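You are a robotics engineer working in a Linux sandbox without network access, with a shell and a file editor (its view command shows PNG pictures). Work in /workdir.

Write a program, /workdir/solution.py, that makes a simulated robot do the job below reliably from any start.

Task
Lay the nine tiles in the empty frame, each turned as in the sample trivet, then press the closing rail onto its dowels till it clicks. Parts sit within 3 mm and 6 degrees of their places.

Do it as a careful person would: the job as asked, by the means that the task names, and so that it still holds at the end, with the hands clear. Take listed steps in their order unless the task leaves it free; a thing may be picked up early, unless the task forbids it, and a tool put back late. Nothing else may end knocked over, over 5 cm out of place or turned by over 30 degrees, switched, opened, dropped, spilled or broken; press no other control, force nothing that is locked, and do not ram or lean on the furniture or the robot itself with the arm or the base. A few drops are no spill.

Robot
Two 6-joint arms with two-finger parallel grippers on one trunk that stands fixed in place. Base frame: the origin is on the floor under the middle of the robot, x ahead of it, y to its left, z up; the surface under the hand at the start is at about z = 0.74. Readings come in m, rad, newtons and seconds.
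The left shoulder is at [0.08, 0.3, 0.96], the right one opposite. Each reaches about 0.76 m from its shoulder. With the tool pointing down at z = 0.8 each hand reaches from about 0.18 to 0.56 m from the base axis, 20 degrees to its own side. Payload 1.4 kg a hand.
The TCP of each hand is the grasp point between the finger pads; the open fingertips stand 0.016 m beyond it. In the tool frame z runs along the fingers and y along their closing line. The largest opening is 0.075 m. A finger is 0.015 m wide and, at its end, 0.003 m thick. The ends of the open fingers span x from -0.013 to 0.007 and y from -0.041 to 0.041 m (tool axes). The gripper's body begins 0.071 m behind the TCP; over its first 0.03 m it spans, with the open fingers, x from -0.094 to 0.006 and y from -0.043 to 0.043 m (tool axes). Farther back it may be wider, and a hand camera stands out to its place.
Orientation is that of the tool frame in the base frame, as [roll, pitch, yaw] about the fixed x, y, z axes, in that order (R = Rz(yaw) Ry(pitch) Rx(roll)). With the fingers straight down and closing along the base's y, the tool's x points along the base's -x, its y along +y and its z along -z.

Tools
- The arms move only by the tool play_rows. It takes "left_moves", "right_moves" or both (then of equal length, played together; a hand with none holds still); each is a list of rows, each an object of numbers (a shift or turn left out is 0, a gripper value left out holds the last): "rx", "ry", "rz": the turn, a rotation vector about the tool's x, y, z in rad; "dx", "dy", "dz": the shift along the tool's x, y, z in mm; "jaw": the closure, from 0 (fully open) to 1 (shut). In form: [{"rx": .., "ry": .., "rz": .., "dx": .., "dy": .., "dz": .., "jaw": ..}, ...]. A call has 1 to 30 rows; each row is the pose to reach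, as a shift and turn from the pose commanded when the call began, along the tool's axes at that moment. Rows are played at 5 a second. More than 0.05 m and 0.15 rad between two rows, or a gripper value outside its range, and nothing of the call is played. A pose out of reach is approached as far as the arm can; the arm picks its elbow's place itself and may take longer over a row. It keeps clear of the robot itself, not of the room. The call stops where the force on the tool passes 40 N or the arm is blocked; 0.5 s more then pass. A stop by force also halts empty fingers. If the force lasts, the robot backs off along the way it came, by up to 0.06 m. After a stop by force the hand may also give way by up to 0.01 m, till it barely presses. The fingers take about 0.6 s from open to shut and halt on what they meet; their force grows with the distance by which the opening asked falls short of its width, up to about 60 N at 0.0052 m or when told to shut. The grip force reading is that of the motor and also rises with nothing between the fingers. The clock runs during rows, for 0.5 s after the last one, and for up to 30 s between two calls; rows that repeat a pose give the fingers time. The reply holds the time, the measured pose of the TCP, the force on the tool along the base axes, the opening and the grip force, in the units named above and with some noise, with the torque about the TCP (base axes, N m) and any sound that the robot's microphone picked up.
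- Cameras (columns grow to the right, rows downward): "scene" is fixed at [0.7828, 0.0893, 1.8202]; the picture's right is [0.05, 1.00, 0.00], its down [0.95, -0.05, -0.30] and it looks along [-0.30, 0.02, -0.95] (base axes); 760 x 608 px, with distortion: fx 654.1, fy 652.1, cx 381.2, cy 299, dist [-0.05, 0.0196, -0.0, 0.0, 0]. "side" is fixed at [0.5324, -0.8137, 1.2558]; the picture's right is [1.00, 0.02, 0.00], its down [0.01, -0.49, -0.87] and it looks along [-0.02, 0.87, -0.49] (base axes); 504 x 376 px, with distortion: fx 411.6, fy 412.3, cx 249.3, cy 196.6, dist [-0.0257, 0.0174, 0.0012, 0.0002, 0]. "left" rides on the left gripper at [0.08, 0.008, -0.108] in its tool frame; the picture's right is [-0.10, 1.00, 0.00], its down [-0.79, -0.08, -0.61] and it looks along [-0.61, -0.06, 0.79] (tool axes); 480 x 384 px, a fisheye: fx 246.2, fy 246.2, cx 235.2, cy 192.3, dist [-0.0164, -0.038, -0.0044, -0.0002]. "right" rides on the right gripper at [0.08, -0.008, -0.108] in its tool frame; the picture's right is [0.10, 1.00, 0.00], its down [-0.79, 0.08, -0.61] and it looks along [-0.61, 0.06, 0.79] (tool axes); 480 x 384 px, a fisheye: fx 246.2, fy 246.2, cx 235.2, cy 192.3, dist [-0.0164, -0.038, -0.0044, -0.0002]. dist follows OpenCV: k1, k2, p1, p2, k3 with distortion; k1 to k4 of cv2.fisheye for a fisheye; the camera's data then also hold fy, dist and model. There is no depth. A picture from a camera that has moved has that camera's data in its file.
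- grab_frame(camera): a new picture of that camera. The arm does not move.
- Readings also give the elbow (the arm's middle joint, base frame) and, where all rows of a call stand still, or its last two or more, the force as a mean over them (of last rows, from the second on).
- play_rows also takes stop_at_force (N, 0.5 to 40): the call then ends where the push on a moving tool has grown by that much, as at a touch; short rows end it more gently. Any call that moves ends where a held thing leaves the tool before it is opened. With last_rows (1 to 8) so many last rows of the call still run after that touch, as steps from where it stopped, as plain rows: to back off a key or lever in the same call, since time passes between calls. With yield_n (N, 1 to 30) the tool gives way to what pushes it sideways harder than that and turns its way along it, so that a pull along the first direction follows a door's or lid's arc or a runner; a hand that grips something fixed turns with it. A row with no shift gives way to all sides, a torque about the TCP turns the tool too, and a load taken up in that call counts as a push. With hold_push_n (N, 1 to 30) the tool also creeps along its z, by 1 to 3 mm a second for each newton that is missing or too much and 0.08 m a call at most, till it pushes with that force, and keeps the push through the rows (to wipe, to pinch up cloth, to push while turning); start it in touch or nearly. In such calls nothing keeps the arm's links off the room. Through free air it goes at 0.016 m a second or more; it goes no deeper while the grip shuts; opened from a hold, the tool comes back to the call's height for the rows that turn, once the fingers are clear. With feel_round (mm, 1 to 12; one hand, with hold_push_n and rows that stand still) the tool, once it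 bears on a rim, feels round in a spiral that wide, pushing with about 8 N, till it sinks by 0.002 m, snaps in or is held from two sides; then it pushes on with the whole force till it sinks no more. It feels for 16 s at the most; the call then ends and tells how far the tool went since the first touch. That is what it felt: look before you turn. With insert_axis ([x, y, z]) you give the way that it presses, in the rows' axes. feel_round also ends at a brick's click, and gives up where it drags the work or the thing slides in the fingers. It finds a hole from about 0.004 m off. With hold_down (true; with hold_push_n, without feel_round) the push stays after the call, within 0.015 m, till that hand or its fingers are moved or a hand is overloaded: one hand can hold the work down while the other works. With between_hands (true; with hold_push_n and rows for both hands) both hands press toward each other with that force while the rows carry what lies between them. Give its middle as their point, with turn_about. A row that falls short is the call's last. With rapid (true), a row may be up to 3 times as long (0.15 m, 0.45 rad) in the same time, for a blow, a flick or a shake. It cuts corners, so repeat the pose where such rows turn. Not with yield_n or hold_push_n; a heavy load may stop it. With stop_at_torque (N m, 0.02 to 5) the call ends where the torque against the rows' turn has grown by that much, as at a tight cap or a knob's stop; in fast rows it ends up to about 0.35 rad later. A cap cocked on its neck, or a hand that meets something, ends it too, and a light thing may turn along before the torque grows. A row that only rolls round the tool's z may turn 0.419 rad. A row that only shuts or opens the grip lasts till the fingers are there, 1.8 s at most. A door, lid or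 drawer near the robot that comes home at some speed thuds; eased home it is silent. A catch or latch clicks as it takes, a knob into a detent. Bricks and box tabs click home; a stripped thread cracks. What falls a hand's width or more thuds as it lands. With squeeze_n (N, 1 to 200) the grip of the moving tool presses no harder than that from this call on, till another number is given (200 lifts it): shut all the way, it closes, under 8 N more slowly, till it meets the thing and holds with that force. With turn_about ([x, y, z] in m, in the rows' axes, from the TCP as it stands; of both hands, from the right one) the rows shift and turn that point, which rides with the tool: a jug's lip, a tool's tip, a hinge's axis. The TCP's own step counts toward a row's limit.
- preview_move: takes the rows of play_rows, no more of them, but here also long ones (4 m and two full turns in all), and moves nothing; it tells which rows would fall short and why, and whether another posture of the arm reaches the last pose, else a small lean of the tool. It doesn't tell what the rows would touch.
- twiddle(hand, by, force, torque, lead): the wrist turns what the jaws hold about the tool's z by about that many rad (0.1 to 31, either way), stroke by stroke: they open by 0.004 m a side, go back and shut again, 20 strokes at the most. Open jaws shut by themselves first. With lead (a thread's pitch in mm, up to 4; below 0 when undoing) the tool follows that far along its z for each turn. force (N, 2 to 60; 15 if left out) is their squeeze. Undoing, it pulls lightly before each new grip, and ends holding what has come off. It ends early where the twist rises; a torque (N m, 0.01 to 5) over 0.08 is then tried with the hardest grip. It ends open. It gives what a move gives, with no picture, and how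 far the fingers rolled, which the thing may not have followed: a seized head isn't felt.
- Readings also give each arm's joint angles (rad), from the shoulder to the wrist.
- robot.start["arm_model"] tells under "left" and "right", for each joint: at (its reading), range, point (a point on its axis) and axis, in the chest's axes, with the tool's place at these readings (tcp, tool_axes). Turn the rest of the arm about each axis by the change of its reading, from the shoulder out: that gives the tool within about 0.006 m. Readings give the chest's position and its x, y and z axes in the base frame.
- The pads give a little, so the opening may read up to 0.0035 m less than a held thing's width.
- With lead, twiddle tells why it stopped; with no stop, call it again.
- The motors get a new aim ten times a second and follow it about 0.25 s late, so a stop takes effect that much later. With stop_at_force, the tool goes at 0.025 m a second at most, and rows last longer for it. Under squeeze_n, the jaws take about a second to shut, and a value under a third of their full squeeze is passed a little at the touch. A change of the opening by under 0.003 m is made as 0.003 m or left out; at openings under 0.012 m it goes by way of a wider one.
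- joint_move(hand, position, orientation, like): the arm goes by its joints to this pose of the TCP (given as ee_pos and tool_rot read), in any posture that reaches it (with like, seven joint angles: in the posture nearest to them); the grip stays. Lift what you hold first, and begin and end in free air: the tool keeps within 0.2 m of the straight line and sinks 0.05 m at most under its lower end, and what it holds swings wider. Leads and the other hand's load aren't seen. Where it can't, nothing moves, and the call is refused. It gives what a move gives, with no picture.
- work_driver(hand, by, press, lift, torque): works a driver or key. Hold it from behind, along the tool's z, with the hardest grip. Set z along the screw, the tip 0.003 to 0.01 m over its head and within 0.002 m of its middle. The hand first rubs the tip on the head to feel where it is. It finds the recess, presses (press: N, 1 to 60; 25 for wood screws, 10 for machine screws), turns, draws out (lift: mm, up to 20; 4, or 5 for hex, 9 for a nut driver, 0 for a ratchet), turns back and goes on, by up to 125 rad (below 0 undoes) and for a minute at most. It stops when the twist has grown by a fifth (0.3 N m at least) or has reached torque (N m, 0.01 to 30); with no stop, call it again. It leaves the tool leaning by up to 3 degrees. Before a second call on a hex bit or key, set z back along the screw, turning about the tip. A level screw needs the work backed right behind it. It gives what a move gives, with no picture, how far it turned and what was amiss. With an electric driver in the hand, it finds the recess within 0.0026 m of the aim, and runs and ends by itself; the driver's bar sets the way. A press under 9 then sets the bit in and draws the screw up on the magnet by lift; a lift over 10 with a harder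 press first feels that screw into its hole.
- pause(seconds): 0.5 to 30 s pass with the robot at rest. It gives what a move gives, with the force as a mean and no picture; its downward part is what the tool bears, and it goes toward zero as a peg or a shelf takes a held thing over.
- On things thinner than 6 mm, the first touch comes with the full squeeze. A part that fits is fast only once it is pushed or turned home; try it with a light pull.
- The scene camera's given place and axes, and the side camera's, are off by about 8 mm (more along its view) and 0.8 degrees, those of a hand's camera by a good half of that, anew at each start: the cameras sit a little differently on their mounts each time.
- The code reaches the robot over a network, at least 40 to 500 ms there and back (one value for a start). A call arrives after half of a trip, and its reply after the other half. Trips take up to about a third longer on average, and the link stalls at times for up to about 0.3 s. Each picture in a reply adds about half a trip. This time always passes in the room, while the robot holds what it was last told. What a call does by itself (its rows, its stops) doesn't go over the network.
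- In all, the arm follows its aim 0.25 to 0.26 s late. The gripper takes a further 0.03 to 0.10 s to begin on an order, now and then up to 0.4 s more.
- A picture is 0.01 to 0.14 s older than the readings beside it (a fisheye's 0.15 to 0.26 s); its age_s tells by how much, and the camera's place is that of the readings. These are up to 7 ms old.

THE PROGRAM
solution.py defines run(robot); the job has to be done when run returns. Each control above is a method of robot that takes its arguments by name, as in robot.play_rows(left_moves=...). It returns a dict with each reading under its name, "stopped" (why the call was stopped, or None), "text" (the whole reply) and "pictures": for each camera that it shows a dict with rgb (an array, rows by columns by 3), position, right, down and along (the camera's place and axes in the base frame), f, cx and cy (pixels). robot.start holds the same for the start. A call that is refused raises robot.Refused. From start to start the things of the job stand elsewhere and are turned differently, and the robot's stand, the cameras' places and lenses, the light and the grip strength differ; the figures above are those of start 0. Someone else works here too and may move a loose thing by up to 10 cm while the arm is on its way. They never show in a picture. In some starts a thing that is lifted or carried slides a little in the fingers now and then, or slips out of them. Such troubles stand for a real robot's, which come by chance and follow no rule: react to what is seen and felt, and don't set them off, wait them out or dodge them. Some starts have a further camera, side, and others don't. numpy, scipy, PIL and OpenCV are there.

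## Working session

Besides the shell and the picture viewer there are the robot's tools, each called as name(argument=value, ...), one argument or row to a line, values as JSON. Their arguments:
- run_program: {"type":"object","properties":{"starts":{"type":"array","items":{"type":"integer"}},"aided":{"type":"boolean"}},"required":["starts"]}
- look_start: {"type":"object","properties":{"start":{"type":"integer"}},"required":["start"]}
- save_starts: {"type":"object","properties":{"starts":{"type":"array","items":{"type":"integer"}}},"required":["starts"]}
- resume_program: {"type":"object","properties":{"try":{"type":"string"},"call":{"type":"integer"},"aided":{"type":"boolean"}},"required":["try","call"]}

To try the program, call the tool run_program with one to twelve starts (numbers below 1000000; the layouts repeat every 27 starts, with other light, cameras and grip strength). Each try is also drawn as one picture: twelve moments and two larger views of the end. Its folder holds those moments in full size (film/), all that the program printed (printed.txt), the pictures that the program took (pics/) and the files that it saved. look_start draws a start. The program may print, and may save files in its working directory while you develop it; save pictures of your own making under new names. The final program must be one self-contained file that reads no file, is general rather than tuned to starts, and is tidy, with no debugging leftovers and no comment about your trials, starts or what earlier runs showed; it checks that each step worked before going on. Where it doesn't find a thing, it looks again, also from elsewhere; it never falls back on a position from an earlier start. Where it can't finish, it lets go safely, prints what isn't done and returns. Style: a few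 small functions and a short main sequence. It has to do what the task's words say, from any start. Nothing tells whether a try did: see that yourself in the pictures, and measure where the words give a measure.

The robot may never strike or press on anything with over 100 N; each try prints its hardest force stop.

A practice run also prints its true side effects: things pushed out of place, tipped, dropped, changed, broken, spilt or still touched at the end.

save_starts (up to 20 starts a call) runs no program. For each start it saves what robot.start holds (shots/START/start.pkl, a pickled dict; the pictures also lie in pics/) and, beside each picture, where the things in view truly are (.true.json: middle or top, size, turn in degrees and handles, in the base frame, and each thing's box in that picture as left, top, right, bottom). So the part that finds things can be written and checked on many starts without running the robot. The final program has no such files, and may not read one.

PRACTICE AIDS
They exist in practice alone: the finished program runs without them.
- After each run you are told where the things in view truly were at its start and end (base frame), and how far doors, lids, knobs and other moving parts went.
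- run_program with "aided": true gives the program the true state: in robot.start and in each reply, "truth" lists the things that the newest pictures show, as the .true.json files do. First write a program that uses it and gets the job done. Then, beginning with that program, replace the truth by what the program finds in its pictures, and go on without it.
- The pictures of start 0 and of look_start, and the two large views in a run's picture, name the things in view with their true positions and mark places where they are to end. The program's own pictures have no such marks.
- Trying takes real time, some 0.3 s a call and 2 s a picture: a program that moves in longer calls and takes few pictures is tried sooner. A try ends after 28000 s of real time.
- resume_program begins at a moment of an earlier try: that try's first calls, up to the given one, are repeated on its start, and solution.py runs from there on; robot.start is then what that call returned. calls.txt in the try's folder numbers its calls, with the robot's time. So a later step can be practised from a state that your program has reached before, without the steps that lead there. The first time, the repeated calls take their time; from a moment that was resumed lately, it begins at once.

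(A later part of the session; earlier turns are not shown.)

```bash
cd /workdir && cat src/c_*.py src/d_*.py
```

```text
# ---------------------------------------------------------------- seeing

OPPONENT = np.array([[0.4, 0.4, 0.4], [0.7, -0.7, 0], [0.4, 0.4, -0.8]], np.float32).T  # light, red, yellow

# How far a fit may shift and turn a thing, along and about its own axes.
FREE = np.array([0.02, 0.02, 0.02, 0.1, 0.1, 0.1])
FLAT = np.array([0.02, 0.02, 1e-5, 1e-4, 1e-4, 0.1])
PLAY = np.array([1 * MM, 1 * MM, 1e-5, 1e-4, 1e-4, 0.02])


def project(picture, points):
    """Pixels of points given in the camera's own axes."""
    x, y, z = np.moveaxis(points, -1, 0)
    k = picture['dist']
    if picture['model'] == 'fisheye':
        r = np.hypot(x, y) + 1e-12
        angle = np.minimum(np.arctan2(r, z), 1.3)
        scale = angle * np.polyval([*k[::-1], 1], angle ** 2) / r
        u, v = x * scale, y * scale
    else:
        x, y = x / z, y / z
        r2 = x * x + y * y
        scale = np.polyval([k[4], k[1], k[0], 1], r2)
        u = x * scale + 2 * k[2] * x * y + k[3] * (r2 + 2 * x * x)
        v = y * scale + 2 * k[3] * x * y + k[2] * (r2 + 2 * y * y)
    return np.stack([picture['f'] * u + picture['cx'], picture['fy'] * v + picture['cy']], -1)


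def sample(image, pixels):
    return cv2.remap(image, pixels.astype(np.float32), None, cv2.INTER_LINEAR)


def normals(pixels, ahead):
    along = ahead - pixels
    return np.c_[along[:, 1], -along[:, 0]] / (norm(along)[:, None] + 1e-12)


def camera_pose(picture):
    return pose_of(picture['position'], [picture['right'], picture['down'], picture['along']])


class View:
    """A picture, the camera's pose and the part of the picture that nothing hides."""

    def __init__(self, picture, pose):
        self.picture, self.pose = picture, pose
        self.image = picture['rgb'].astype(np.float32) @ OPPONENT
        self.clear = np.ones(self.image.shape[:2], np.float32)
        if picture['model'] == 'fisheye':
            v, u = np.indices(self.clear.shape)
            self.clear[np.hypot(u - picture['cx'], v - picture['cy']) > 0.93 * picture['f']] = 0

    def pixels(self, points):
        return project(self.picture, apply(inv(self.pose), points))

    def rays(self, pixels):
        c = self.picture
        undistort = cv2.fisheye.undistortPoints if c['model'] == 'fisheye' else cv2.undistortPoints
        matrix = np.array([[c['f'], 0, c['cx']], [0, c['fy'], c['cy']], [0, 0, 1.0]])
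        flat = undistort(pixels.reshape(-1, 1, 2).astype(float), matrix, np.array(c['dist'], float))[:, 0]
        return np.c_[flat, np.ones(len(flat))] @ self.pose[:3, :3].T

    def hide(self, outline):
        """Leaves out what lies within a closed outline in space."""
        pixels = self.pixels(between(np.r_[outline, outline[:1]], 8))
        polygon = [np.round(pixels).astype(np.int32)]
        cv2.fillPoly(self.clear, polygon, 0)
        cv2.polylines(self.clear, polygon, True, 0, 3)

    def hide_thing(self, thing):
        """Leaves out what a thing covers."""
        for low, high, _, _ in thing.shape.boxes:
            corners = apply(thing.pose, list(itertools.product(*zip(low, high))))
            hull = cv2.convexHull(self.pixels(corners).astype(np.float32), returnPoints=False)
            self.hide(corners[hull[:, 0]])


def cast(origin, rays, things):
    """The colour that each ray meets, and after how many of its lengths."""
    colour, depth = np.full((len(rays), 3), GREY, np.float32), np.full(len(rays), np.inf)
    for thing in things:
        start, ways = apply(inv(thing.pose), origin), (rays @ thing.pose[:3, :3]).T + 1e-12
        for index, (low, high, top, side) in enumerate(thing.shape.boxes):
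            one, other = (low - start)[:, None] / ways, (high - start)[:, None] / ways
            entries = np.minimum(one, other)
            entry = entries.max(0)
            hit = np.flatnonzero((entry < np.maximum(one, other).min(0)) & (entry > 0) & (entry < depth))
            depth[hit], colour[hit] = entry[hit], side
            hit = hit[entries[2, hit] == entry[hit]]
            u, v = np.round(1e4 * ((start - low)[:2, None] + ways[:2, hit] * entry[hit])).astype(int)
            colour[hit] = top if index else thing.shape.paint[v, u]
    return colour @ OPPONENT, depth


def plane_grid(plane, half, step):
    """Points on a pose's xy plane, out to half on each side."""
    x, y = (np.arange(-round(h / step), round(h / step) + 1) * step for h in np.broadcast_to(half, 2))
    return apply(plane, np.stack(np.meshgrid(x, y, 0.0, indexing='ij'), -1)[:, :, 0])


def template(things, plane, eye, step):
    """How the things look on the plane from eye, and which part of that counts."""
    shape = things[0].shape
    grid = plane_grid(plane, shape.radius + shape.margin, step / 2)[:-1, :-1]
    colour, depth = cast(eye, grid.reshape(-1, 3) - eye, things)
    covered = (depth < (np.inf if shape.margin else 1 + 1e-6)).reshape(grid.shape[:2])
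    mask = (ndimage.distance_transform_edt(~covered) * step / 2 <= shape.margin).astype(np.float32)
    colour = cv2.GaussianBlur(colour.reshape(grid.shape), (0, 0), 2)
    keep = slice((len(grid) // 2) % 2, None, 2)
    return colour[keep, keep], mask[keep, keep]


def likeness(view, plane, half, step, templates, tint=1):
    """The correlation of each template with the picture at each place of the plane, and those places."""
    size = len(templates[0][1])
    grid = plane_grid(plane, np.asarray(half) + size // 2 * step, step)
    pixels = view.pixels(grid)
    spacing = np.median(norm(np.diff(pixels, axis=1)))
    seen = sample(cv2.GaussianBlur(view.image, (0, 0), 0.3 + 0.6 * spacing), pixels)
    shape = [fft.next_fast_len(n, True) for n in seen.shape[:2]]
    rows, columns = np.array(seen.shape[:2]) - size + 1

    def spectra(colour, weight):
        colour = colour * np.float32(tint)
        layers = np.dstack([np.ones_like(weight), (colour ** 2).sum(2), colour]) * weight[..., None]
        return fft.rfft2(np.moveaxis(layers, 2, 0), shape)

    picture, scores = spectra(seen, sample(view.clear, pixels)), []
    for colour, mask in templates:
        model = spectra(colour, mask).conj()
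        sums = fft.irfft2(np.array([*(picture * model[0]), *(picture[0] * model[1:]),
                                    (picture[2:] * model[2:]).sum(0)]), shape)[:, :rows, :columns]
        count = np.maximum(sums[0], 1)
        spread = [np.maximum(sums[i] - (sums[i + 1:i + 4] ** 2).sum(0) / count, 0) + 40 * count for i in (1, 5)]
        shared = sums[9] - (sums[2:5] * sums[6:9]).sum(0) / count
        scores.append(shared / np.sqrt(spread[0] * spread[1]) * np.minimum(1, count / mask.sum() / 0.4))
    return np.array(scores), grid[size // 2:size // 2 + rows, size // 2:size // 2 + columns]


def candidates(view, thing, half, swing, riders=(), tint=1):
    """Yields (score, pose) where the thing may lie, within half of its place and swing of its yaw."""
    shape, plane = thing.shape, thing.pose
    step = min(max(2 * MM, shape.radius / 30), 4 * MM)
    pace = 2.5 * step / shape.radius
    count = int(min(swing, shape.period / 2) / pace + 0.5)
    spins = [turn(z=yaw) for yaw in np.arange(-count, count + 1) * pace]
    eye = view.pose[:3, 3] if np.max(half) < 0.2 else apply(plane, [0, 0, 10.0])
    templates = [template([t.moved(plane @ spin @ inv(plane)) for t in (thing, *riders)], plane, eye, step)
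                 for spin in spins]
    scores, places = likeness(view, plane, half, step, templates, tint)
    best = scores.max(0)
    peaks = np.argwhere((best == ndimage.maximum_filter(best, 11)) & (best > 0.4))
    for i, j in sorted(peaks, key=lambda peak: -best[tuple(peak)]):
        yield best[i, j], shift(*places[i, j] - plane[:3, 3]) @ plane @ spins[scores[:, i, j].argmax()]


def find_edges(view, group, others, scale):
    """Seeks the edges of a group of things in the picture, each across its expected place.

    Gives, for the edge points that should show: their thing's number, their place on it, where they were found,
    their normals and their weights.
    """
    eye, scene = view.pose[:3, 3], [*group, *others]
    parts = [np.c_[thing.shape.points, thing.shape.along][::1 if thing is group[0] else 3] for thing in group]
    owners = np.repeat(np.arange(len(group)), [len(part) for part in parts])
    own, along = np.hsplit(np.vstack(parts), 2)
    points, ahead = (in_base(group, owners, own + reach * along) for reach in (0, 0.1))
    pixels = view.pixels(points)
    across = normals(pixels, view.pixels(ahead))
    lines = pixels[:, None] + across[:, None] * (np.arange(36)[:, None] - 17.5) * scale / 2
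    keep = np.flatnonzero((sample(view.clear, lines[:, 14:22]).min(1) > 0.99)
                          & (cast(eye, points - eye, scene)[1] > 0.995))
    if len(keep) < 12:
        return None
    wanted = cast(eye, view.rays(lines[keep, 10:26]), scene)[0].reshape(-1, 16, 3)
    shows = norm(wanted[:, 9] - wanted[:, 6]) > 25
    if shows.sum() < 12:
        return None
    keep = keep[shows]
    wanted = np.diff(ndimage.gaussian_filter1d(wanted[shows], 2.0, axis=1, mode='nearest'), axis=1)
    seen = np.diff(sample(cv2.GaussianBlur(view.image, (0, 0), 0.6 * scale), lines[keep]), axis=1)
    seen = np.lib.stride_tricks.sliding_window_view(seen, 15, axis=1)
    score = np.einsum('nsck,nkc->ns', seen, wanted / norm(norm(wanted))[:, None, None])
    score /= np.sqrt((seen ** 2).sum((2, 3)) + 30)
    peak = (score[:, 1:-1] - 0.0006 * (np.arange(19) - 9) ** 2).argmax(1) + 1
    before, top, after = (score[np.arange(len(peak)), peak + i] for i in (-1, 0, 1))
    offset = peak - 10 + np.clip((after - before) / np.maximum(4 * top - 2 * (before + after), 1e-6), -1, 1)
    found = pixels[keep] + across[keep] * offset[:, None] * scale / 2
    return owners[keep], own[keep], found, across[keep], top ** 2 * (top > 0.6)


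def in_base(group, owners, points):
    """Points, each given in the axes of one thing of the group, in the base frame."""
    poses = np.array([thing.pose for thing in group])[owners]
    return np.einsum('nij,nj->ni', poses[:, :3, :3], points) + poses[:, :3, 3]


def displaced(group, twists):
    """The group, moved as a whole by the first twist, and each further thing also by a twist of its own."""
    motion = group[0].pose @ untwist(twists[0]) @ inv(group[0].pose)
    return [group[0].moved(motion), *(Thing(rider.shape, motion @ rider.pose @ untwist(own))
                                      for rider, own in zip(group[1:], twists[1:]))]


def fit(view, thing, others=(), riders=(), slack=FREE, scales=(3, 2, 1.4, 1, 1)):
    """The pose that brings the edges of a thing and its riders onto those in the picture, and the share that agree."""
    group, stiffness = [thing, *riders], np.r_[slack, np.tile(PLAY, len(riders))] ** -2
    x, numbers = np.zeros((len(group), 6)), np.arange(len(group))[:, None]
    for scale in scales:
        edges = find_edges(view, displaced(group, x), others, scale)
        if edges is None:
            return thing.pose, 0.0
        owners, points, found, across, weight = edges
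        nudges = [0, *(1e-5 * axis * which for which in (numbers == 0, numbers > 0) for axis in np.eye(6))]
        miss, *nudged = [((view.pixels(in_base(displaced(group, x + nudge), owners, points)) - found) * across).sum(1)
                         for nudge in nudges[:13 if riders else 7]]
        slopes = (np.array(nudged) - miss) / 1e-5
        slope = np.vstack([slopes[:6], *(slopes[6:] * (owners == number) for number in numbers[1:])])
        for width in (4, 2, 1, 0.7, 0.5, 0.5):
            trust = slope * weight / (1 + (miss / (width * scale)) ** 2) ** 2 / scale ** 2
            change = -np.linalg.solve(trust @ slope.T + np.diag(stiffness), trust @ miss + x.ravel() * stiffness)
            x, miss = x + change.reshape(-1, 6), miss + change @ slope
    return thing.pose @ untwist(x[0]), np.mean((np.abs(miss) < 0.8) & (weight > 0))


def guesses(view, thing, half, swing, riders):
    """Poses to try: the expected one, and for each likely place, one for a moved thing and one for a turned camera."""
    yield thing.pose
    eye = view.pose[:3, 3]
    for _, pose in itertools.islice(candidates(view, thing, half, swing, riders), 3):
        yield pose
        if apart(pose, thing.pose) > 12 * MM:
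            one, other = thing.pose[:3, 3] - eye, pose[:3, 3] - eye
            yield shift(*eye) @ turn(*np.cross(one / norm(one), other / norm(other))) @ shift(*-eye) @ thing.pose


def fits(view, thing, others=(), riders=(), half=15 * MM, swing=6 * DEG, slack=FREE):
    """Yields the fits of a thing at and round its expected pose."""
    for guess in guesses(view, thing, half, swing, riders):
        carried = [rider.moved(guess @ inv(thing.pose)) for rider in riders]
        yield fit(view, Thing(thing.shape, guess), others, carried, slack)


def best_of(found, least):
    """The pose of the best of these fits, or None if none agrees by more than least. A good one ends the search."""
    best = None
    for pose, agreement in found:
        if agreement > least:
            best, least = pose, agreement + 0.02
        if agreement > 0.75:
            break
    return best


def locate(view, thing, *scene, **search):
    """The thing's pose in the view; None if it does not show near its expected one."""
    return best_of(fits(view, thing, *scene, **search), thing.shape.agreement)

# ---------------------------------------------------------------- the arms

OPENING = 75 * MM
TIP = 16 * MM

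# Outlines of the gripper in the tool's axes; a finger's y counts from its pad.
FINGER = MM * np.array([(-42.7, 0, -35.7), (-26.8, 0, -11.3), (-18.1, 0, 2.6), (-6, 0, 15.7), (3.7, 0, 15.7),
                        (6, 0.8, 13.7), (6, 1.9, 12.3), (6, 6.4, -12.9), (6, 14.3, -31.9), (6, 23, -53)])
FINGER_ROOT = MM * np.array([(6, 25, -70), (-65, 0, -70)])
PALM = MM * np.array([(10, -70, -66), (10, 70, -66), (10, 70, -160), (10, -70, -160)])

JOINTS = [0, 1, 3, 4, 5, 6]  # the readings of the joints that move
STICTION = np.array([3.5, 15, 6, 11, 6.5, 6]) * 1e-3  # how far each stops short of its aim
SCATTER = np.array([1.3, 3, 3.5, 4, 2.5, 2]) * 1e-3  # how uncertain a small step of it is
SPARE = np.array([0.05, 0.08, 0.27, 0.06, 0.06, 0.08])  # how far a plan keeps it off its limits
BIAS_DOUBT = np.r_[MM * np.array([15, 15, 5]), DEG * np.array([1, 1, 1, 3, 3, 3])]  # of its base and joints


def fingers(outline, gap):
    """An outline of one finger, placed on both, in the tool's axes."""
    one = outline + [0, gap / 2, 0]
    return one, one * [1, -1, 1]


def find_mount(picture, nominal, gap):
    """The camera's true place on the hand, from the dark outline of the fingers in its picture."""
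    grey = np.log(cv2.GaussianBlur(picture['rgb'].astype(np.float32).mean(2), (0, 0), 0.8) + 10)
    one, other = fingers(between(FINGER, 4), gap)
    points = apply(inv(nominal), np.r_[one, other[::-1]])
    pixels = project(picture, points)
    outward = normals(pixels, pixels + np.vstack([np.gradient(side, axis=0) for side in np.split(pixels, 2)]))
    best = np.zeros(3)
    for step, count, width in ((1.5, 11, 2.5), (0.5, 4, 1.3), (0.15, 4, 1.0)):
        trials = best + np.array(list(itertools.product(range(-count, count + 1), repeat=3))) * step * MM * [1, 1, 1.5]
        pixels = project(picture, points - trials[:, None])
        outside, inside = (sample(grey, pixels + side * width * outward) for side in (1, -1))
        contrast = np.tanh(2 * (outside - inside)).mean(1)
        best = trials[contrast.argmax()]
    return nominal @ shift(*best), contrast.max()


def pointing(lean, roll=0.0):
    """The tool's turn with the fingers down and leaning toward x, the hand camera behind them."""
    return turn(y=-lean) @ turn(z=roll) @ turn(y=np.pi)


class Arm:
    """One arm. Poses are true ones: the readings, put right by what the hand camera has measured."""

    def __init__(self, robot, name):
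        self.robot, self.name, self.reading = robot, name, robot.start
        model, chest = robot.start['arm_model'][name], np.array(robot.start['chest position'])
        self.zero = np.array(model['at'])[JOINTS]
        self.limits = np.array(model['range'])[JOINTS].T + [[0.05], [-0.05]]
        self.limits[0, 2] = 0.45
        self.pivots = np.array(model['point'])[JOINTS] + chest
        self.axes = np.array(model['axis'])[JOINTS] / norm(np.array(model['axis'])[JOINTS])[:, None]
        self.home = pose_of(chest + model['tcp'], model['tool_axes'])
        self.base = self.pivots[0]
        self.bias, self.doubt = np.zeros(9), np.diag(BIAS_DOUBT ** 2)
        self.rest_shift, self.rest_turn = np.zeros(3), np.eye(4)
        self.sag, self.stiction = np.zeros(6), STICTION
        self.note(robot.start)
        self.mount, self.contrast = inv(self.read_pose) @ camera_pose(robot.start['pictures'][name]), 0.0
        self.aim, self.load = self.joints, None

    # ---- kinematics

    def chain(self, joints):
        """The tool's pose at these joint angles, and how it moves with each of them."""
        pose, axes, pivots = np.eye(4), np.zeros((6, 3)), np.zeros((6, 3))
        for i, (axis, pivot, angle) in enumerate(zip(self.axes, self.pivots, joints - self.zero)):
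            axes[i], pivots[i] = pose[:3, :3] @ axis, apply(pose, pivot)
            step = turn(*axis * angle)
            step[:3, 3] = pivot - step[:3, :3] @ pivot
            pose = pose @ step
        pose = pose @ self.home
        return pose, np.c_[np.cross(axes, pose[:3, 3] - pivots), axes].T

    def solve(self, goal, joints, low, high):
        """The joint angles that come nearest to the goal, and whether they reach it."""
        weight, last = np.array([1, 1, 1, 0.2, 0.2, 0.2]), np.inf
        for _ in range(40):
            pose, slope = self.chain(joints)
            miss, slope = weight * difference(goal, pose), weight[:, None] * slope
            if norm(miss) < 2e-5 or abs(last - norm(miss)) < 0.01 * norm(miss):
                break
            for _ in range(2):
                step = slope.T @ np.linalg.solve(slope @ slope.T + 2e-5 * np.eye(6), miss)
                slope = slope * np.where(step < 0, joints > low, joints < high)
            joints, last = np.clip(joints + step * min(1, 0.5 / np.abs(step).max()), low, high), norm(miss)
        return joints, norm(miss) < 3e-4

    def true_pose(self, joints):
        return shift(*self.bias[:3] + self.rest_shift) @ self.chain(joints + self.bias[3:])[0] @ self.rest_turn

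    def joints_for(self, pose, guess=None, spare=0.0):
        """The joint readings for a true pose, and whether the arm reaches it with the spare angles left."""
        goal = shift(*-self.bias[:3] - self.rest_shift) @ pose @ inv(self.rest_turn)
        if guess is None:
            x, y = goal[:2, 3] - self.base[:2]
            side, mirror = apply(turn(z=-np.arctan2(y, x)), goal[:3, 1]), self.axes[0, 2]
            guess = np.array([mirror * np.arctan2(y, x), 0.8, 1.4, 0.8, QUARTER, mirror * np.arctan2(*side[:2])])
        low, high = self.limits + self.bias[3:]
        joints, reached = self.solve(goal, guess + self.bias[3:], low + spare, high - spare)
        return joints - self.bias[3:], reached

    def distance(self, pose):
        return norm(pose[:2, 3] - self.base[:2])

    def bearing(self, pose):
        return np.arctan2(*(pose[:2, 3] - self.base[:2])[::-1])

    def reaches(self, *poses):
        """Whether the arm gets to all these poses, with the hand clear of the robot itself."""
        for pose in poses:
            joints, reached = self.joints_for(pose, spare=SPARE)
            tool = self.chain(joints)[0]
            folded = self.distance(tool @ shift(*BULK[0, :3])) < 0.1
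            if not reached or folded or room(KEEP_OUT, tool, [ROBOT_STAND]) < 0:
                return False
        return True

    # ---- readings and calibration

    def note(self, reply):
        self.reading = reply
        self.gap = reply[self.name + '_finger_gap']
        self.read_pose = shift(*reply[self.name + '_ee_pos'])
        self.read_pose[:3, :3] = Rotation.from_euler('xyz', reply[self.name + '_tool_rot']).as_matrix()
        self.joints = self.solve(self.read_pose, np.array(reply[self.name + '_joint angles'])[JOINTS], -9, 9)[0]

    @property
    def pose(self):
        return self.true_pose(self.joints)

    def correct(self, pose):
        """Takes in a measured pose of the tool: learns the joints' offsets and keeps the rest as it is here."""
        self.rest_shift, self.rest_turn = np.zeros(3), np.eye(4)
        slope = np.c_[np.eye(6)[:, :3], self.chain(self.joints + self.bias[3:])[1]]
        self.doubt += np.diag(np.r_[[0.5 * MM] * 3, [0.05 * DEG] * 6] ** 2)
        noise = np.diag(np.array([4 * MM, 4 * MM, 2 * MM, DEG, DEG, 1.5 * DEG]) ** 2)
        gain = self.doubt @ slope.T @ inv(slope @ self.doubt @ slope.T + noise)
        self.bias = self.bias + gain @ difference(pose, self.pose)
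        self.doubt = self.doubt - gain @ slope @ self.doubt
        model = self.pose
        self.rest_shift = pose[:3, 3] - model[:3, 3]
        self.rest_turn[:3, :3] = model[:3, :3].T @ pose[:3, :3]

    def call(self, control, **arguments):
        try:
            self.note(getattr(self.robot, control)(**arguments))
        except self.robot.Refused as refusal:
            raise Failed(f'the {self.name} arm: {refusal}') from None

    def photograph(self):
        return self.robot.grab_frame(camera=self.name)['pictures'][self.name]

    def measure_mount(self):
        """Takes the camera's place from a new picture if the fingers stand out better than before."""
        picture = self.photograph()
        mount, contrast = find_mount(picture, inv(self.read_pose) @ camera_pose(picture), self.gap)
        if contrast > self.contrast:
            self.mount, self.contrast = mount, contrast

    def view(self):
        """A new picture from the hand camera, without the gripper's own parts."""
        view, pose = View(self.photograph(), self.pose @ self.mount), self.pose
        for outline in fingers(np.r_[FINGER, FINGER_ROOT], self.gap):
            view.hide(apply(pose, outline))
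        view.hide(apply(pose, PALM))
        return view

    # ---- motion

    def play(self, aims, jaw=None, **options):
        """Plays rows to the joint aims, in as many calls as it takes."""
        for first in range(0, len(aims), 30):
            chunk, origin = aims[first:first + 30], inv(self.chain(self.aim)[0])
            steps = [twist(origin @ self.chain(aim)[0]) * [1e3, 1e3, 1e3, 1, 1, 1] for aim in chunk]
            rows = [dict(zip(('dx', 'dy', 'dz', 'rx', 'ry', 'rz'), step.tolist())) for step in steps]
            if jaw is not None:
                rows[0]['jaw'] = jaw
            self.call('play_rows', **{self.name + '_moves': rows}, **options)
            self.aim = chunk[-1]
            if self.reading['stopped']:
                self.aim = self.joints
                raise Failed(f"the {self.name} arm stopped: {self.reading['stopped']}")
            if 'out of reach' in self.reading['text']:
                self.aim = self.joints
                with suppress(Failed):
                    self.jump(self.joints)

    def jump(self, joints):
        """Goes by the joints to these angles, which also makes the robot's aim known."""
        pose = self.chain(joints)[0]
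        self.call('joint_move', hand=self.name, position=pose[:3, 3].tolist(), like=np.insert(joints, 2, 0).tolist(),
                  orientation=Rotation.from_matrix(pose[:3, :3]).as_euler('xyz').tolist())
        self.aim = joints

    def follow(self, path, free=True, **options):
        """Leads the joints through the path. Each is aimed ahead by its friction, which is learnt in free air."""
        aims = [self.aim]
        for here, there in zip([self.joints, *path], path):
            ways = np.sign(there - here)
            lead = self.sag + ways * self.stiction
            for aim in [here + lead] * (len(aims) == 1) + [there + lead]:
                step = twist(inv(self.chain(aims[-1])[0]) @ self.chain(aim)[0])
                count = 2 + int(max(norm(step[:3]) / 0.045, norm(step[3:]) / 0.135))
                aims += list(np.linspace(aims[-1], aim, count)[1:])
        self.play(aims[1:] + aims[-1:], **options)
        short = np.clip(path[-1] - self.joints, -0.012, 0.012) * np.abs(ways) * free
        self.sag = np.clip(self.sag + 0.35 * short, -0.02, 0.02)
        self.stiction = np.clip(self.stiction + 0.1 * ways * short, 0.5 * STICTION, 1.6 * STICTION)

    def nudge(self, goal, tolerance):
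        """A small move. Joints move in jerks, so only those are used that do more good than harm."""
        miss = difference(goal, self.pose) / tolerance
        slope = self.chain(self.joints + self.bias[3:])[1] / tolerance[:, None]
        options = []
        for used in list(itertools.product((0, 1), repeat=6))[1:]:
            step = np.linalg.lstsq(slope * used, miss, rcond=None)[0] * used
            options.append((norm(miss - slope @ step) ** 2 + ((slope * used * SCATTER) ** 2).sum(), step))
        self.follow([self.joints + min(options, key=lambda option: option[0])[1]])

    def way(self, joints, goal):
        """Joint angles along a line to the goal, straight except near the shoulder, with the lean changing evenly."""
        end, path = self.joints_for(goal)[0], []
        start, goal = self.true_pose(joints), self.true_pose(end)
        least = min(0.3, self.distance(start), self.distance(goal))
        count = int(max(norm(goal[:3, 3] - start[:3, 3]) / 0.022, np.abs(end - joints).max() / 0.07)) + 2
        for part in (1 - np.cos(np.arange(1, count) * np.pi / count)) / 2:
            guess, blend = joints + part * (end - joints), start + part * (goal - start)
            pose = self.true_pose(guess)
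            pose = pose @ turn(*np.cross(blend[2, :3] / norm(blend[2, :3]), pose[2, :3]))
            pose[:3, 3] = blend[:3, 3]
            pose[:2, 3] += (pose[:2, 3] - self.base[:2]) * max(0, least / self.distance(pose) - 1)
            path.append(self.joints_for(pose, guess)[0])
        return path + [end]

    def move(self, *goals, **options):
        if norm(difference(goals[-1], self.true_pose(self.joints_for(goals[-1])[0]))[:3]) > 15 * MM:
            raise Failed(f'the {self.name} arm does not reach a place')
        path = [self.joints]
        for goal in goals:
            path += self.way(path[-1], goal)
        self.follow(path[1:], **options)

    def is_at(self, goal, tolerance):
        return np.all(np.abs(difference(goal, self.pose)) < tolerance)

    def settle(self, goal, tolerance):
        """Goes to the goal, the last of the way in small moves."""
        if not self.is_at(goal, 5 * tolerance):
            self.move(goal)
        for _ in range(6):
            if not self.is_at(goal, tolerance):
                self.nudge(goal, tolerance)

    def holds(self, shape):
        """Whether the opening is that of fingers shut on this shape; their pads give a little."""
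        return -4 * MM < self.gap - shape.width < 2 * MM

    def set_gap(self, gap, **options):
        if abs(gap - self.gap) > 2 * MM:
            self.play([self.aim] * 3, jaw=float(np.clip(1 - gap / OPENING, 0, 1)), **options)
```

```bash
cd /workdir && cat src/e_*.py src/f_*.py
```

```text
# ---------------------------------------------------------------- what lies where

def read_sample(view, guess):
    """The sample's pose and, for each cell, its tile and that tile's quarter turns; None if it does not show well."""
    kinds = [(shape, turns) for shape in TILES for turns in range(round(shape.period / QUARTER))]
    overhead, readings = np.array([0, 0, 10.0]), []
    templates = [template([Thing(shape, turn(z=turns * QUARTER))], np.eye(4), overhead, PITCH / 20)
                 for shape, turns in kinds]
    for stretch in np.linspace(-0.15, 0.15, 21):
        plane = shift(*stretch * (guess[:3, 3] - view.pose[:3, 3])) @ guess
        scores, places = likeness(view, plane, (0.22, 0.25), PITCH / 20, templates)
        total = sum(np.roll(scores.max(0), (-20 * row, -20 * column), (0, 1)) for row, column in CELLS)[20:-20, 20:-20]
        i, j = np.array(np.unravel_index(total.argmax(), total.shape)) + 20
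        readings.append((total.max(), shift(*places[i, j] - plane[:3, 3]) @ plane,
                         {(row, column): scores[:, i + 20 * row, j + 20 * column] for row, column in CELLS}))
    _, pose, cells = max(readings, key=lambda reading: reading[0])
    if min(scores.max() for scores in cells.values()) < 0.55:
        return None
    return pose, {cell: kinds[scores.argmax()] for cell, scores in cells.items()}


class Table:
    """The map of the table: the frame, the sample, the loose things and the tiles that are laid."""

    def __init__(self):
        self.frame, self.easel, self.pattern = None, None, None
        self.loose, self.laid, self.rail = [], {}, None
        self.clicked, self.closed, self.disturbed = False, False, False
        self.mishaps, self.tried, self.misses, self.pushes = 0, [], [], []

    def place(self, cell):
        """Where a cell's tile belongs, in the frame's axes."""
        return shift(cell[0] * PITCH, cell[1] * PITCH, THICK) @ turn(z=self.pattern[cell][1] * QUARTER)

    def laid_tiles(self):
        return [tile.moved(self.frame.pose) for tile in self.laid.values()]

    def laid_things(self):
        return self.laid_tiles() + ([self.rail.moved(self.frame.pose)] if self.rail else [])

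    def things(self, but=None):
        return [thing for thing in (self.frame, *self.laid_things(), *self.loose) if thing is not but]

    def suits(self, tile, cell):
        """Whether a tile is the cell's kind, is turned its way and lies in line to be pushed or spread into it."""
        miss = difference(inv(self.frame.pose) @ tile.pose, self.place(cell))
        return (tile.shape is self.pattern[cell][0] and -40 * MM < miss[0] < 5 * MM and abs(miss[1]) < 14 * MM
                and abs(wrap(miss[5], tile.shape.period)) < 10 * DEG)

    def adopt(self, thing, cell):
        """Notes a loose thing as put in; from then on its pose is kept in the frame's axes."""
        self.loose.remove(thing)
        if thing.shape is RAIL:
            self.rail = thing.moved(inv(self.frame.pose))
        else:
            self.laid[cell] = thing.moved(inv(self.frame.pose))

    def shortfall(self, cell):
        """How far a laid tile's nearest corner sticks out in front of its row."""
        pose = self.laid[cell].pose
        return ROW_STOPS[cell[0]] - pose[0, 3] + 25 * MM * max(0, abs(wrap(yaw_of(pose), QUARTER)) - 0.5 * DEG)

    def short_cells(self):
        """The cells whose tiles are still to be pushed home."""
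        return [cell for cell in self.foremost() if self.shortfall(cell) > 1.2 * MM and self.pushes.count(cell) < 5]

    def is_narrow(self, row):
        """Whether a row's outer tiles are laid and leave too little room for its middle one."""
        outer = [self.laid[cell].pose[1, 3] for cell in ((row, 1), (row, -1)) if cell in self.laid]
        return len(outer) == 2 and (row, 0) not in self.laid and outer[0] - outer[1] < 101.8 * MM

    def strays(self):
        """The loose things that lie on the frame or right beside it."""
        return [thing for thing in self.loose if self.in_frame(thing.pose, 26 * MM)]

    def foremost(self):
        """The laid cells that have no tile in front of them."""
        return [(row, column) for row, column in self.laid if (row - 1, column) not in self.laid]

    def grudge(self, arm, tool):
        """A cost for taking hold as in an earlier step that may not have worked."""
        return sum(0.4 for other, pose in self.tried
                   if other is arm and apart(pose, tool) < 0.01 and norm(difference(pose, tool)[3:]) < 6 * DEG)

    def open_cells(self):
        """The cells that can be filled now: rows from the back, and in a row the middle last."""
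        left = [cell for cell in CELLS if cell not in self.laid]
        return [cell for cell in left if cell[0] == left[0][0] and abs(cell[1]) == abs(left[0][1])]

    def missing(self, shape):
        """How many things of this shape are still to be put in and are not on the map."""
        wanted = [self.pattern[cell][0] for cell in CELLS if cell not in self.laid] + [RAIL] * (not self.rail)
        return wanted.count(shape) - sum(thing.shape is shape for thing in self.loose)

    def is_clear(self):
        """Whether all loose things are known to lie away from the frame."""
        return not self.strays() and all(self.missing(shape) <= 0 for shape in (*TILES, RAIL))

    def in_frame(self, pose, margin=0.0):
        return np.abs((inv(self.frame.pose) @ pose)[:2, 3]).max() < FRAME.boxes[0][1][0] + margin

    def resting(self, shape, pose):
        """The pose of a thing that lies flat at this place."""
        return level(pose, TABLE + FLOOR * self.in_frame(pose) - shape.boxes[0][0][2])

    def ways_to_lie(self, thing):
        """How a thing may lie at about its place: the rail also on its edge; by the frame, also on or against it."""
        ways = [thing]
        if thing.shape is RAIL:
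            ways.append(Thing(RAIL_ON_EDGE, self.resting(RAIL_ON_EDGE, thing.pose)))
        if self.in_frame(thing.pose, 40 * MM):
            x, y = (inv(self.frame.pose) @ thing.pose)[:2, 3]
            side = self.frame.pose @ turn(z=QUARTER * round(np.arctan2(y, x) / QUARTER))
            own = inv(side) @ thing.pose
            ways.append(Thing(thing.shape, level(thing.pose, TABLE + FLOOR + 2 * THICK)))
            ways.append(Thing(thing.shape, side @ LEANING @ shift(y=own[1, 3]) @ turn(z=yaw_of(own))))
        return ways

    def find_frame(self, view):
        """Puts the frame on the map if the view shows it, leaving out the shadow behind its back wall."""
        guess, half = (self.frame, 0.13) if self.frame else (Thing(FRAME, shift(0.5, 0, TABLE + FLOOR)), (0.3, 0.5))
        score, pose = next(candidates(view, guess, half, 0.5, self.laid_things()), (0, None))
        if score > 0.66:
            view.hide(apply(pose, MM * np.array([(86, -100, 0), (112, -100, 0), (112, 100, 0), (86, 100, 0)])))
            self.frame = Thing(FRAME, pose)
            self.frame.pose = fit(view, self.frame, riders=self.laid_things(), slack=FLAT)[0]
        return self.frame is not None

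    def find_sample(self, view):
        """Reads the pattern off the sample on its easel, if the view shows it."""
        reading = read_sample(view, shift(0.25, 0, 0.12) @ self.frame.pose @ turn(y=-EASEL_TILT))
        if reading:
            self.easel, self.pattern = Thing(EASEL, reading[0]), reading[1]
        return self.pattern is not None

    def find_loose(self, view, thorough=False):
        """Puts what the view shows on the map. Things that it does not show stay, as far as their number allows."""
        for thing in (self.easel, *([] if thorough else self.laid_tiles())):
            view.hide_thing(thing)
        for shape in [*TILES, RAIL]:
            known = [thing for thing in self.loose if thing.shape is shape]
            self.loose = [thing for thing in self.loose if thing.shape is not shape]
            if shape is RAIL:
                view.hide_thing(Thing(WALLS if thorough else FRAME, self.frame.pose))
            for thing in [*self.sightings(view, shape, thorough), *known] if self.missing(shape) > 0 else ():
                if self.missing(shape) > 0 and not any(is_same(thing, other) for other in self.things()):
                    self.loose.append(thing)

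    def sightings(self, view, shape, thorough):
        """The things of this shape that the view shows, the clearest first; if thorough, also tiles that lean."""
        areas, found = [(shift(0.5, 0, TABLE + THICK), (0.34, 0.66))], []
        if thorough and shape is not RAIL:
            areas += [(self.frame.pose @ turn(z=side * QUARTER) @ LEANING, (0.02, 0.11)) for side in range(4)]
        tint = (0.25, 3, 0.5) if shape is RAIL else 1
        searches = (candidates(view, Thing(shape, plane), half, np.pi, tint=tint) for plane, half in areas)
        for score, pose in (best for search in searches for best in itertools.islice(search, 10)):
            pose, agreement = fit(view, Thing(shape, pose), slack=FLAT, scales=(1.5, 1))
            agreement -= 0.25 * sum(apart(pose, other) < 0.02 for other in self.misses)
            shown = sample(view.clear, view.pixels(apply(pose, shape.points))[None]).mean()
            if score > 0.55 and shown > 0.7 and (is_brown(view, pose) and score + agreement > 0.95 if shape is RAIL
                                                 else score + agreement > 1.15):
                found.append((score + agreement, Thing(shape, self.resting(shape, pose))))
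        return [thing for _, thing in sorted(found, key=lambda sighting: -sighting[0])]


def is_same(one, other):
    return (one.shape is other.shape and apart(one.pose, other.pose) < 0.03
            and abs(wrap(yaw_of(one.pose) - yaw_of(other.pose), one.shape.period)) < 20 * DEG)


def is_brown(view, pose):
    """Whether a rail at this pose is redder than the table beside it, as shadows and the robot's parts are not."""
    strip = plane_grid(pose, (0.07, 0.02), 0.005)
    light, red, _ = np.median(sample(view.image, view.pixels(strip)), axis=0).T
    redness = red / (light + 10)
    return redness[4] > max(redness[0], redness[-1]) + 0.02


# ---------------------------------------------------------------- planning

LEANS = DEG * np.array([20, 10, 30, 0, 38, -10])  # of the fingers, the best first
LIFT = 45 * MM  # how high things are carried
COCKED = 4.5 * MM  # a rail's hole that is farther from home is not on its dowel

# A finger's sections (z, front x, thickness), and balls (x, y, z, radius) round the rest of the hand.
SECTIONS = MM * np.array([(15.7, -6, 2.5), (2.6, -18, 4), (-11.3, -27, 6.4), (-35.7, -43, 16), (-55, -94, 24)])
BULK = MM * np.array([(88, 8, -119, 20), (88, -8, -119, 20),
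                      (-44, 0, -100, 48), (-44, 0, -150, 45), (-44, 0, -210, 55)])
KEEP_OUT = MM * np.array([(x, side * y, z, radius) for side in (1, -1) for x, y, z, radius in
                          ((0, 40, 15, 57), (0, 40, -70, 60), (-61, 27, -40, 76), (70, 0, -119, 79))])
ROBOT_STAND = Thing(Shape('stand', [((-150, -450, 0), (145, 450, 70), BLACK, BLACK)]), shift(z=TABLE))


@dataclass
class Step:
    """One thing to do, and the skill that does it. The grip is the tool's pose in the axes of the thing."""
    skill: callable
    arm: Arm
    thing: Thing
    grip: np.ndarray
    goal: np.ndarray = None
    cell: tuple = None
    rested: bool = False


def hand_balls(gap):
    """The hand's outline as balls (x, y, z, radius) in the tool's axes."""
    z, front, thick = np.r_[SECTIONS[:1], between(SECTIONS, 3)].T
    one = np.vstack([np.c_[x + 0 * z, y + 0 * z, z] for x in (front, 6 * MM) for y in (0, thick)])
    return np.r_[np.pad(np.vstack(fingers(one, gap)), ((0, 0), (0, 1))), BULK]


def room(balls, pose, things):
    """The least distance between the balls, placed at pose, and the things."""
    least = 1.0
    for thing in things:
        points = apply(inv(thing.pose) @ pose, balls[:, :3])
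        for low, high, _, _ in thing.shape.boxes:
            outside = np.maximum(low - points, points - high)
            least = min(least, (norm(np.maximum(outside, 0)) + np.minimum(outside.max(1), 0) - balls[:, 3]).min())
    return least


def obstacles(table, pose, but):
    """What is in the way at this place. Within the frame, its floor does not count."""
    frame = Thing(WALLS, table.frame.pose) if table.in_frame(pose) else table.frame
    return [frame, *(thing for thing in table.things(but) if thing is not table.frame)]


def hand_room(table, pose, gap, but=None):
    """The room that the hand has at this pose and opening. Only the fingertips may come close to the ground."""
    balls = hand_balls(gap)
    heights = apply(pose, balls[:, :3])[:, 2] - balls[:, 3] - TABLE
    if heights.min() < FLOOR * table.in_frame(pose) + 1 * MM:
        return 0.0
    return min(heights[-len(BULK):].min() - 8 * MM, room(balls, pose, obstacles(table, pose, but)),
               room(balls, pose, [table.easel]) - 10 * MM)


def tips_at(x, depth, lean, roll=0.0):
    """The tool's pose with the fingertips at x and their lowest corner at a depth below zero."""
    return shift(x, 0, 5 * MM * abs(np.sin(lean)) - depth) @ pointing(lean, roll) @ shift(z=-TIP)


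def grip_depth(grip):
    """How far the fingertips reach below the top of the thing."""
    return -apply(grip, FINGER)[:, 2].min()


def grips(shape):
    """The ways to hold a thing, the best first."""
    if shape is RAIL:
        return [turn(z=side * np.pi) @ tips_at(x * MM, depth * MM, lean) for lean in np.sort(LEANS[:-1])
                for x, depth in ((0, 6), (-35, 7), (35, 7), (-65, 7), (0, 3.2)) for side in range(2)]
    return [turn(z=side * QUARTER) @ tips_at(-13 * MM, 7 * MM, lean) for lean in LEANS for side in range(4)]


def pusher(lean):
    """The grip in which the front edges of the fingers touch a tile's near face."""
    tool = tips_at(0, 5.5 * MM, lean)
    edge = apply(tool, FINGER[3::-1])
    return shift(-25 * MM - max(edge[0, 0], np.interp(0, edge[:, 2], edge[:, 0]))) @ tool


def launch_of(cell):
    """Where a tile is lowered: outer ones a finger's room from the wall, middle ones half way into their gap."""
    return shift(ROW_STOPS[cell[0]] - (5 if cell[1] else 28) * MM, cell[1] * 42.5 * MM, THICK)


def reaching(table, arms, choices, *poses):
    """The first arm and grip that serve at all these poses in the frame, with room to rise."""
    for grip, arm in itertools.product(choices, sorted(arms, key=lambda arm: arm.distance(table.frame.pose))):
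        tools = [table.frame.pose @ pose @ grip for pose in poses]
        if arm.reaches(*tools, above(tools[-1], LIFT)):
            return arm, grip
    raise Failed('no arm reaches a place in the frame')


def holds_at(table, arms, thing, pose):
    """The (arm, grip number) pairs that can take or leave the thing at this pose, and what each costs."""
    costs = {}
    for number, grip in enumerate(grips(thing.shape)):
        tool = pose @ grip
        near = [arm for arm in arms if 0.15 < arm.distance(tool) < 0.68]
        space = hand_room(table, tool, thing.shape.width + 10 * MM, thing) if near else 0
        for arm in near if space > 2 * MM else ():
            if arm.reaches(tool, above(tool, LIFT)):
                costs[arm, number] = 0.003 * number + 30 * max(0, 12 * MM - space) + table.grudge(arm, tool)
    return costs


def free_spots(table, thing):
    """Poses on the table with room round them, where a thing can be put down to be taken anew."""
    spots, others = [], table.things(thing) + [ROBOT_STAND]
    reach = thing.shape.radius + (20 if thing.shape is RAIL else 30) * MM
    for target in ((0.32, 0), (0.36, -0.2), (0.36, 0.2)):
        grid = plane_grid(shift(*target, TABLE + 5 * MM), (0.12, 0.12), 0.02).reshape(-1, 3)
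        for place in sorted(grid, key=lambda point: norm(point[:2] - target)):
            if room(np.array([[0, 0, 0, reach]]), shift(*place), others) > 0:
                spots.append(table.resting(thing.shape, shift(*place)))
                break
    return [spot @ turn(z=yaw + 1e-3) for spot in spots for yaw in np.arange(0, 2 * np.pi, QUARTER)]


def last_steps(table, arms, thing, cell):
    """The steps that put a tile in its cell or the rail on its dowels, with their costs, by (arm, grip number)."""
    if cell:
        goals = [launch_of(cell) @ turn(z=table.pattern[cell][1] * QUARTER + yaw)
                 for yaw in np.arange(0, 2 * np.pi - 0.1, thing.shape.period)]
    else:
        goals = [RAIL_SEAT, RAIL_SEAT @ turn(z=np.pi)]
    steps = {}
    for (number, grip), goal, arm in itertools.product(enumerate(grips(thing.shape)), goals, arms):
        tool = table.frame.pose @ goal @ grip
        suits = (goal @ grip)[1, 1] > 0.9 if cell else tilt_of(tool) > 155 * DEG and abs(grip[0, 3]) < 0.02
        if suits and arm.reaches(tool, above(tool, LIFT), shift(8 * MM) @ tool):
            steps[arm, number] = 0.0, Step(lay_tile if cell else set_rail, arm, thing, grip, goal, cell)
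    return steps


def relay_steps(table, thing, spots, onward=None):
    """The steps that leave the thing at a spot from which one of the onward steps can be made."""
    steps = {}
    for spot, holds in spots:
        costs = [0] if onward is None else [onward[hold][0] + holds[hold] for hold in holds.keys() & onward.keys()]
        for (arm, number), cost in holds.items() if costs else ():
            cost += 1 + min(costs) + 0.5 * apart(spot, table.frame.pose)
            if cost < steps.get((arm, number), [np.inf])[0]:
                steps[arm, number] = cost, Step(put_down, arm, thing, grips(thing.shape)[number], spot)
    return steps


def first_steps(table, arms, things, cell, aside=False):
    """The (cost, step) pairs that start one of these things on its way to a cell, to the dowels or aside."""
    starts = [(thing, holds_at(table, arms, thing, thing.pose)) for thing in things]
    ahead, spots = None if aside else last_steps(table, arms, things[0], cell), None
    for _ in range(4 * any(holds for _, holds in starts)):
        options = [(ahead[hold][0] + holds[hold] + apart(thing.pose, table.frame.pose),
                    replace(ahead[hold][1], thing=thing))
                   for thing, holds in starts for hold in holds if hold in (ahead or ())]
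        if options:
            return options
        spots = spots or [(spot, holds_at(table, arms, things[0], spot)) for spot in free_spots(table, things[0])]
        ahead = relay_steps(table, things[0], spots, ahead)
    return []


def slides(table, arms, thing):
    """The (cost, pose) pairs for the places that a thing can slide to, the handiest first."""
    outline = np.pad(thing.shape.points[thing.shape.points[:, 2] < 0] * [1, 1, 0.3], ((0, 0), (0, 1)))
    others, ends = [table.easel, *obstacles(table, thing.pose, thing)], []
    for angle, length in itertools.product(np.arange(0, 360, 20) * DEG, (0.03, 0.06, 0.09, 0.13)):
        way = np.array([np.cos(angle), np.sin(angle)])
        space = min(room(outline, shift(*far * way) @ thing.pose, others) for far in np.arange(length, 0.005, -0.015))
        end = shift(*length * way) @ thing.pose
        awkward = (max(0, min(arm.distance(end) for arm in arms) - 0.53) + max(0, 0.3 - end[0, 3])
                   + 0.1 * table.in_frame(end, thing.shape.radius))
        ends.append((awkward + 0.2 * length + 8 * max(0, 12 * MM - space), end))
    return sorted(ends, key=lambda slide: slide[0])


def drag_steps(table, arms, thing):
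    """The (cost, step) pairs that slide a thing with closed fingertips: a tile by its top, the rail from behind."""
    options, ends = [], slides(table, arms, thing)[:24]
    for arm, lean, roll in itertools.product(arms, DEG * np.array([25, 0, 40, 50, 56]), (QUARTER, -QUARTER)):
        for cost, end in ends:
            way = (inv(thing.pose) @ end)[:2, 3] / apart(thing.pose, end)
            x, y = np.clip(apply(inv(thing.pose), arm.base)[:2], -12 * MM, 12 * MM)
            point = shift(3 * x, -np.sign(way[1]) * 20 * MM) if thing.shape is RAIL else shift(x, y)
            grip = point @ turn(z=arm.bearing(thing.pose) - yaw_of(thing.pose)) @ tips_at(0, 0, lean, roll)
            tools = [thing.pose @ grip, end @ grip]
            if ((thing.shape is not RAIL or abs(way[1]) > 0.8) and arm.distance(tools[0]) < 0.74
                    and min(hand_room(table, tool, 0, thing) for tool in tools) > 3 * MM
                    and arm.reaches(*tools, above(tools[0], 30 * MM))):
                options.append((cost + 0.02 * lean + table.grudge(arm, tools[0]), Step(drag, arm, thing, grip, end)))
                break
    return options


def closing_step(table, arms):
    """The press on a rail that is on both its dowels, or the swing of an end that is not."""
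    if not table.rail:
        return None
    skill, place, yaws = press_rail, shift(*RAIL_SEAT[:3, 3]), [0]
    ends = off_seat(table.rail.pose)
    if ends.max() > COCKED:
        skill, yaws = swing_rail, [QUARTER, -QUARTER]
        place = shift(0, np.sign(ends[1] - ends[0]) * 65 * MM, 5 * MM) @ place
    choices = [turn(z=yaw) @ tips_at(0, 0, lean * DEG) for lean in (0, 8, 16, 24, 32) for yaw in yaws]
    arm, grip = reaching(table, arms, choices, place)
    return Step(skill, arm, table.frame, place @ grip)


def mending_step(table, arms):
    """A push for a laid tile that is short of its cell, or the spreading of a row that has no room for its middle."""
    if table.strays():
        return None
    for cell in table.short_cells():
        tile = table.laid[cell].moved(table.frame.pose)
        x, y = table.laid[cell].pose[:2, 3]
        arm, grip = reaching(table, arms, map(pusher, LEANS[[2, 0, 4, 1]]),
                             shift(x - 10 * MM, y, THICK), shift(ROW_STOPS[cell[0]], y, THICK))
        return Step(push_home, arm, tile, grip, cell=cell)
    for row in ROW_STOPS:
        if table.is_narrow(row):
            place = shift(ROW_STOPS[row], 0, THICK)
            arm, grip = reaching(table, arms, [tips_at(4 * MM, 6 * MM, lean) for lean in LEANS], place)
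            return Step(spread_row, arm, table.frame, place @ grip, cell=(row, 0))
    return None


def moving_step(table, arms):
    """The best step that clears the frame of a stray thing, or else brings on a tile, or at last the rail."""
    strays = table.strays()
    needs = [(cell, [thing for thing in table.loose if thing.shape is (table.pattern[cell][0] if cell else RAIL)])
             for cell in table.open_cells() or [None]]
    needs = [(None, strays[:1])] if strays else [(cell, things) for cell, things in needs if things]
    options = [option for cell, things in needs for option in first_steps(table, arms, things, cell, bool(strays))]
    if not options:
        options = [option for _, things in needs for thing in things for option in drag_steps(table, arms, thing)]
    return min(options, key=lambda option: option[0], default=(0, None))[1]
```

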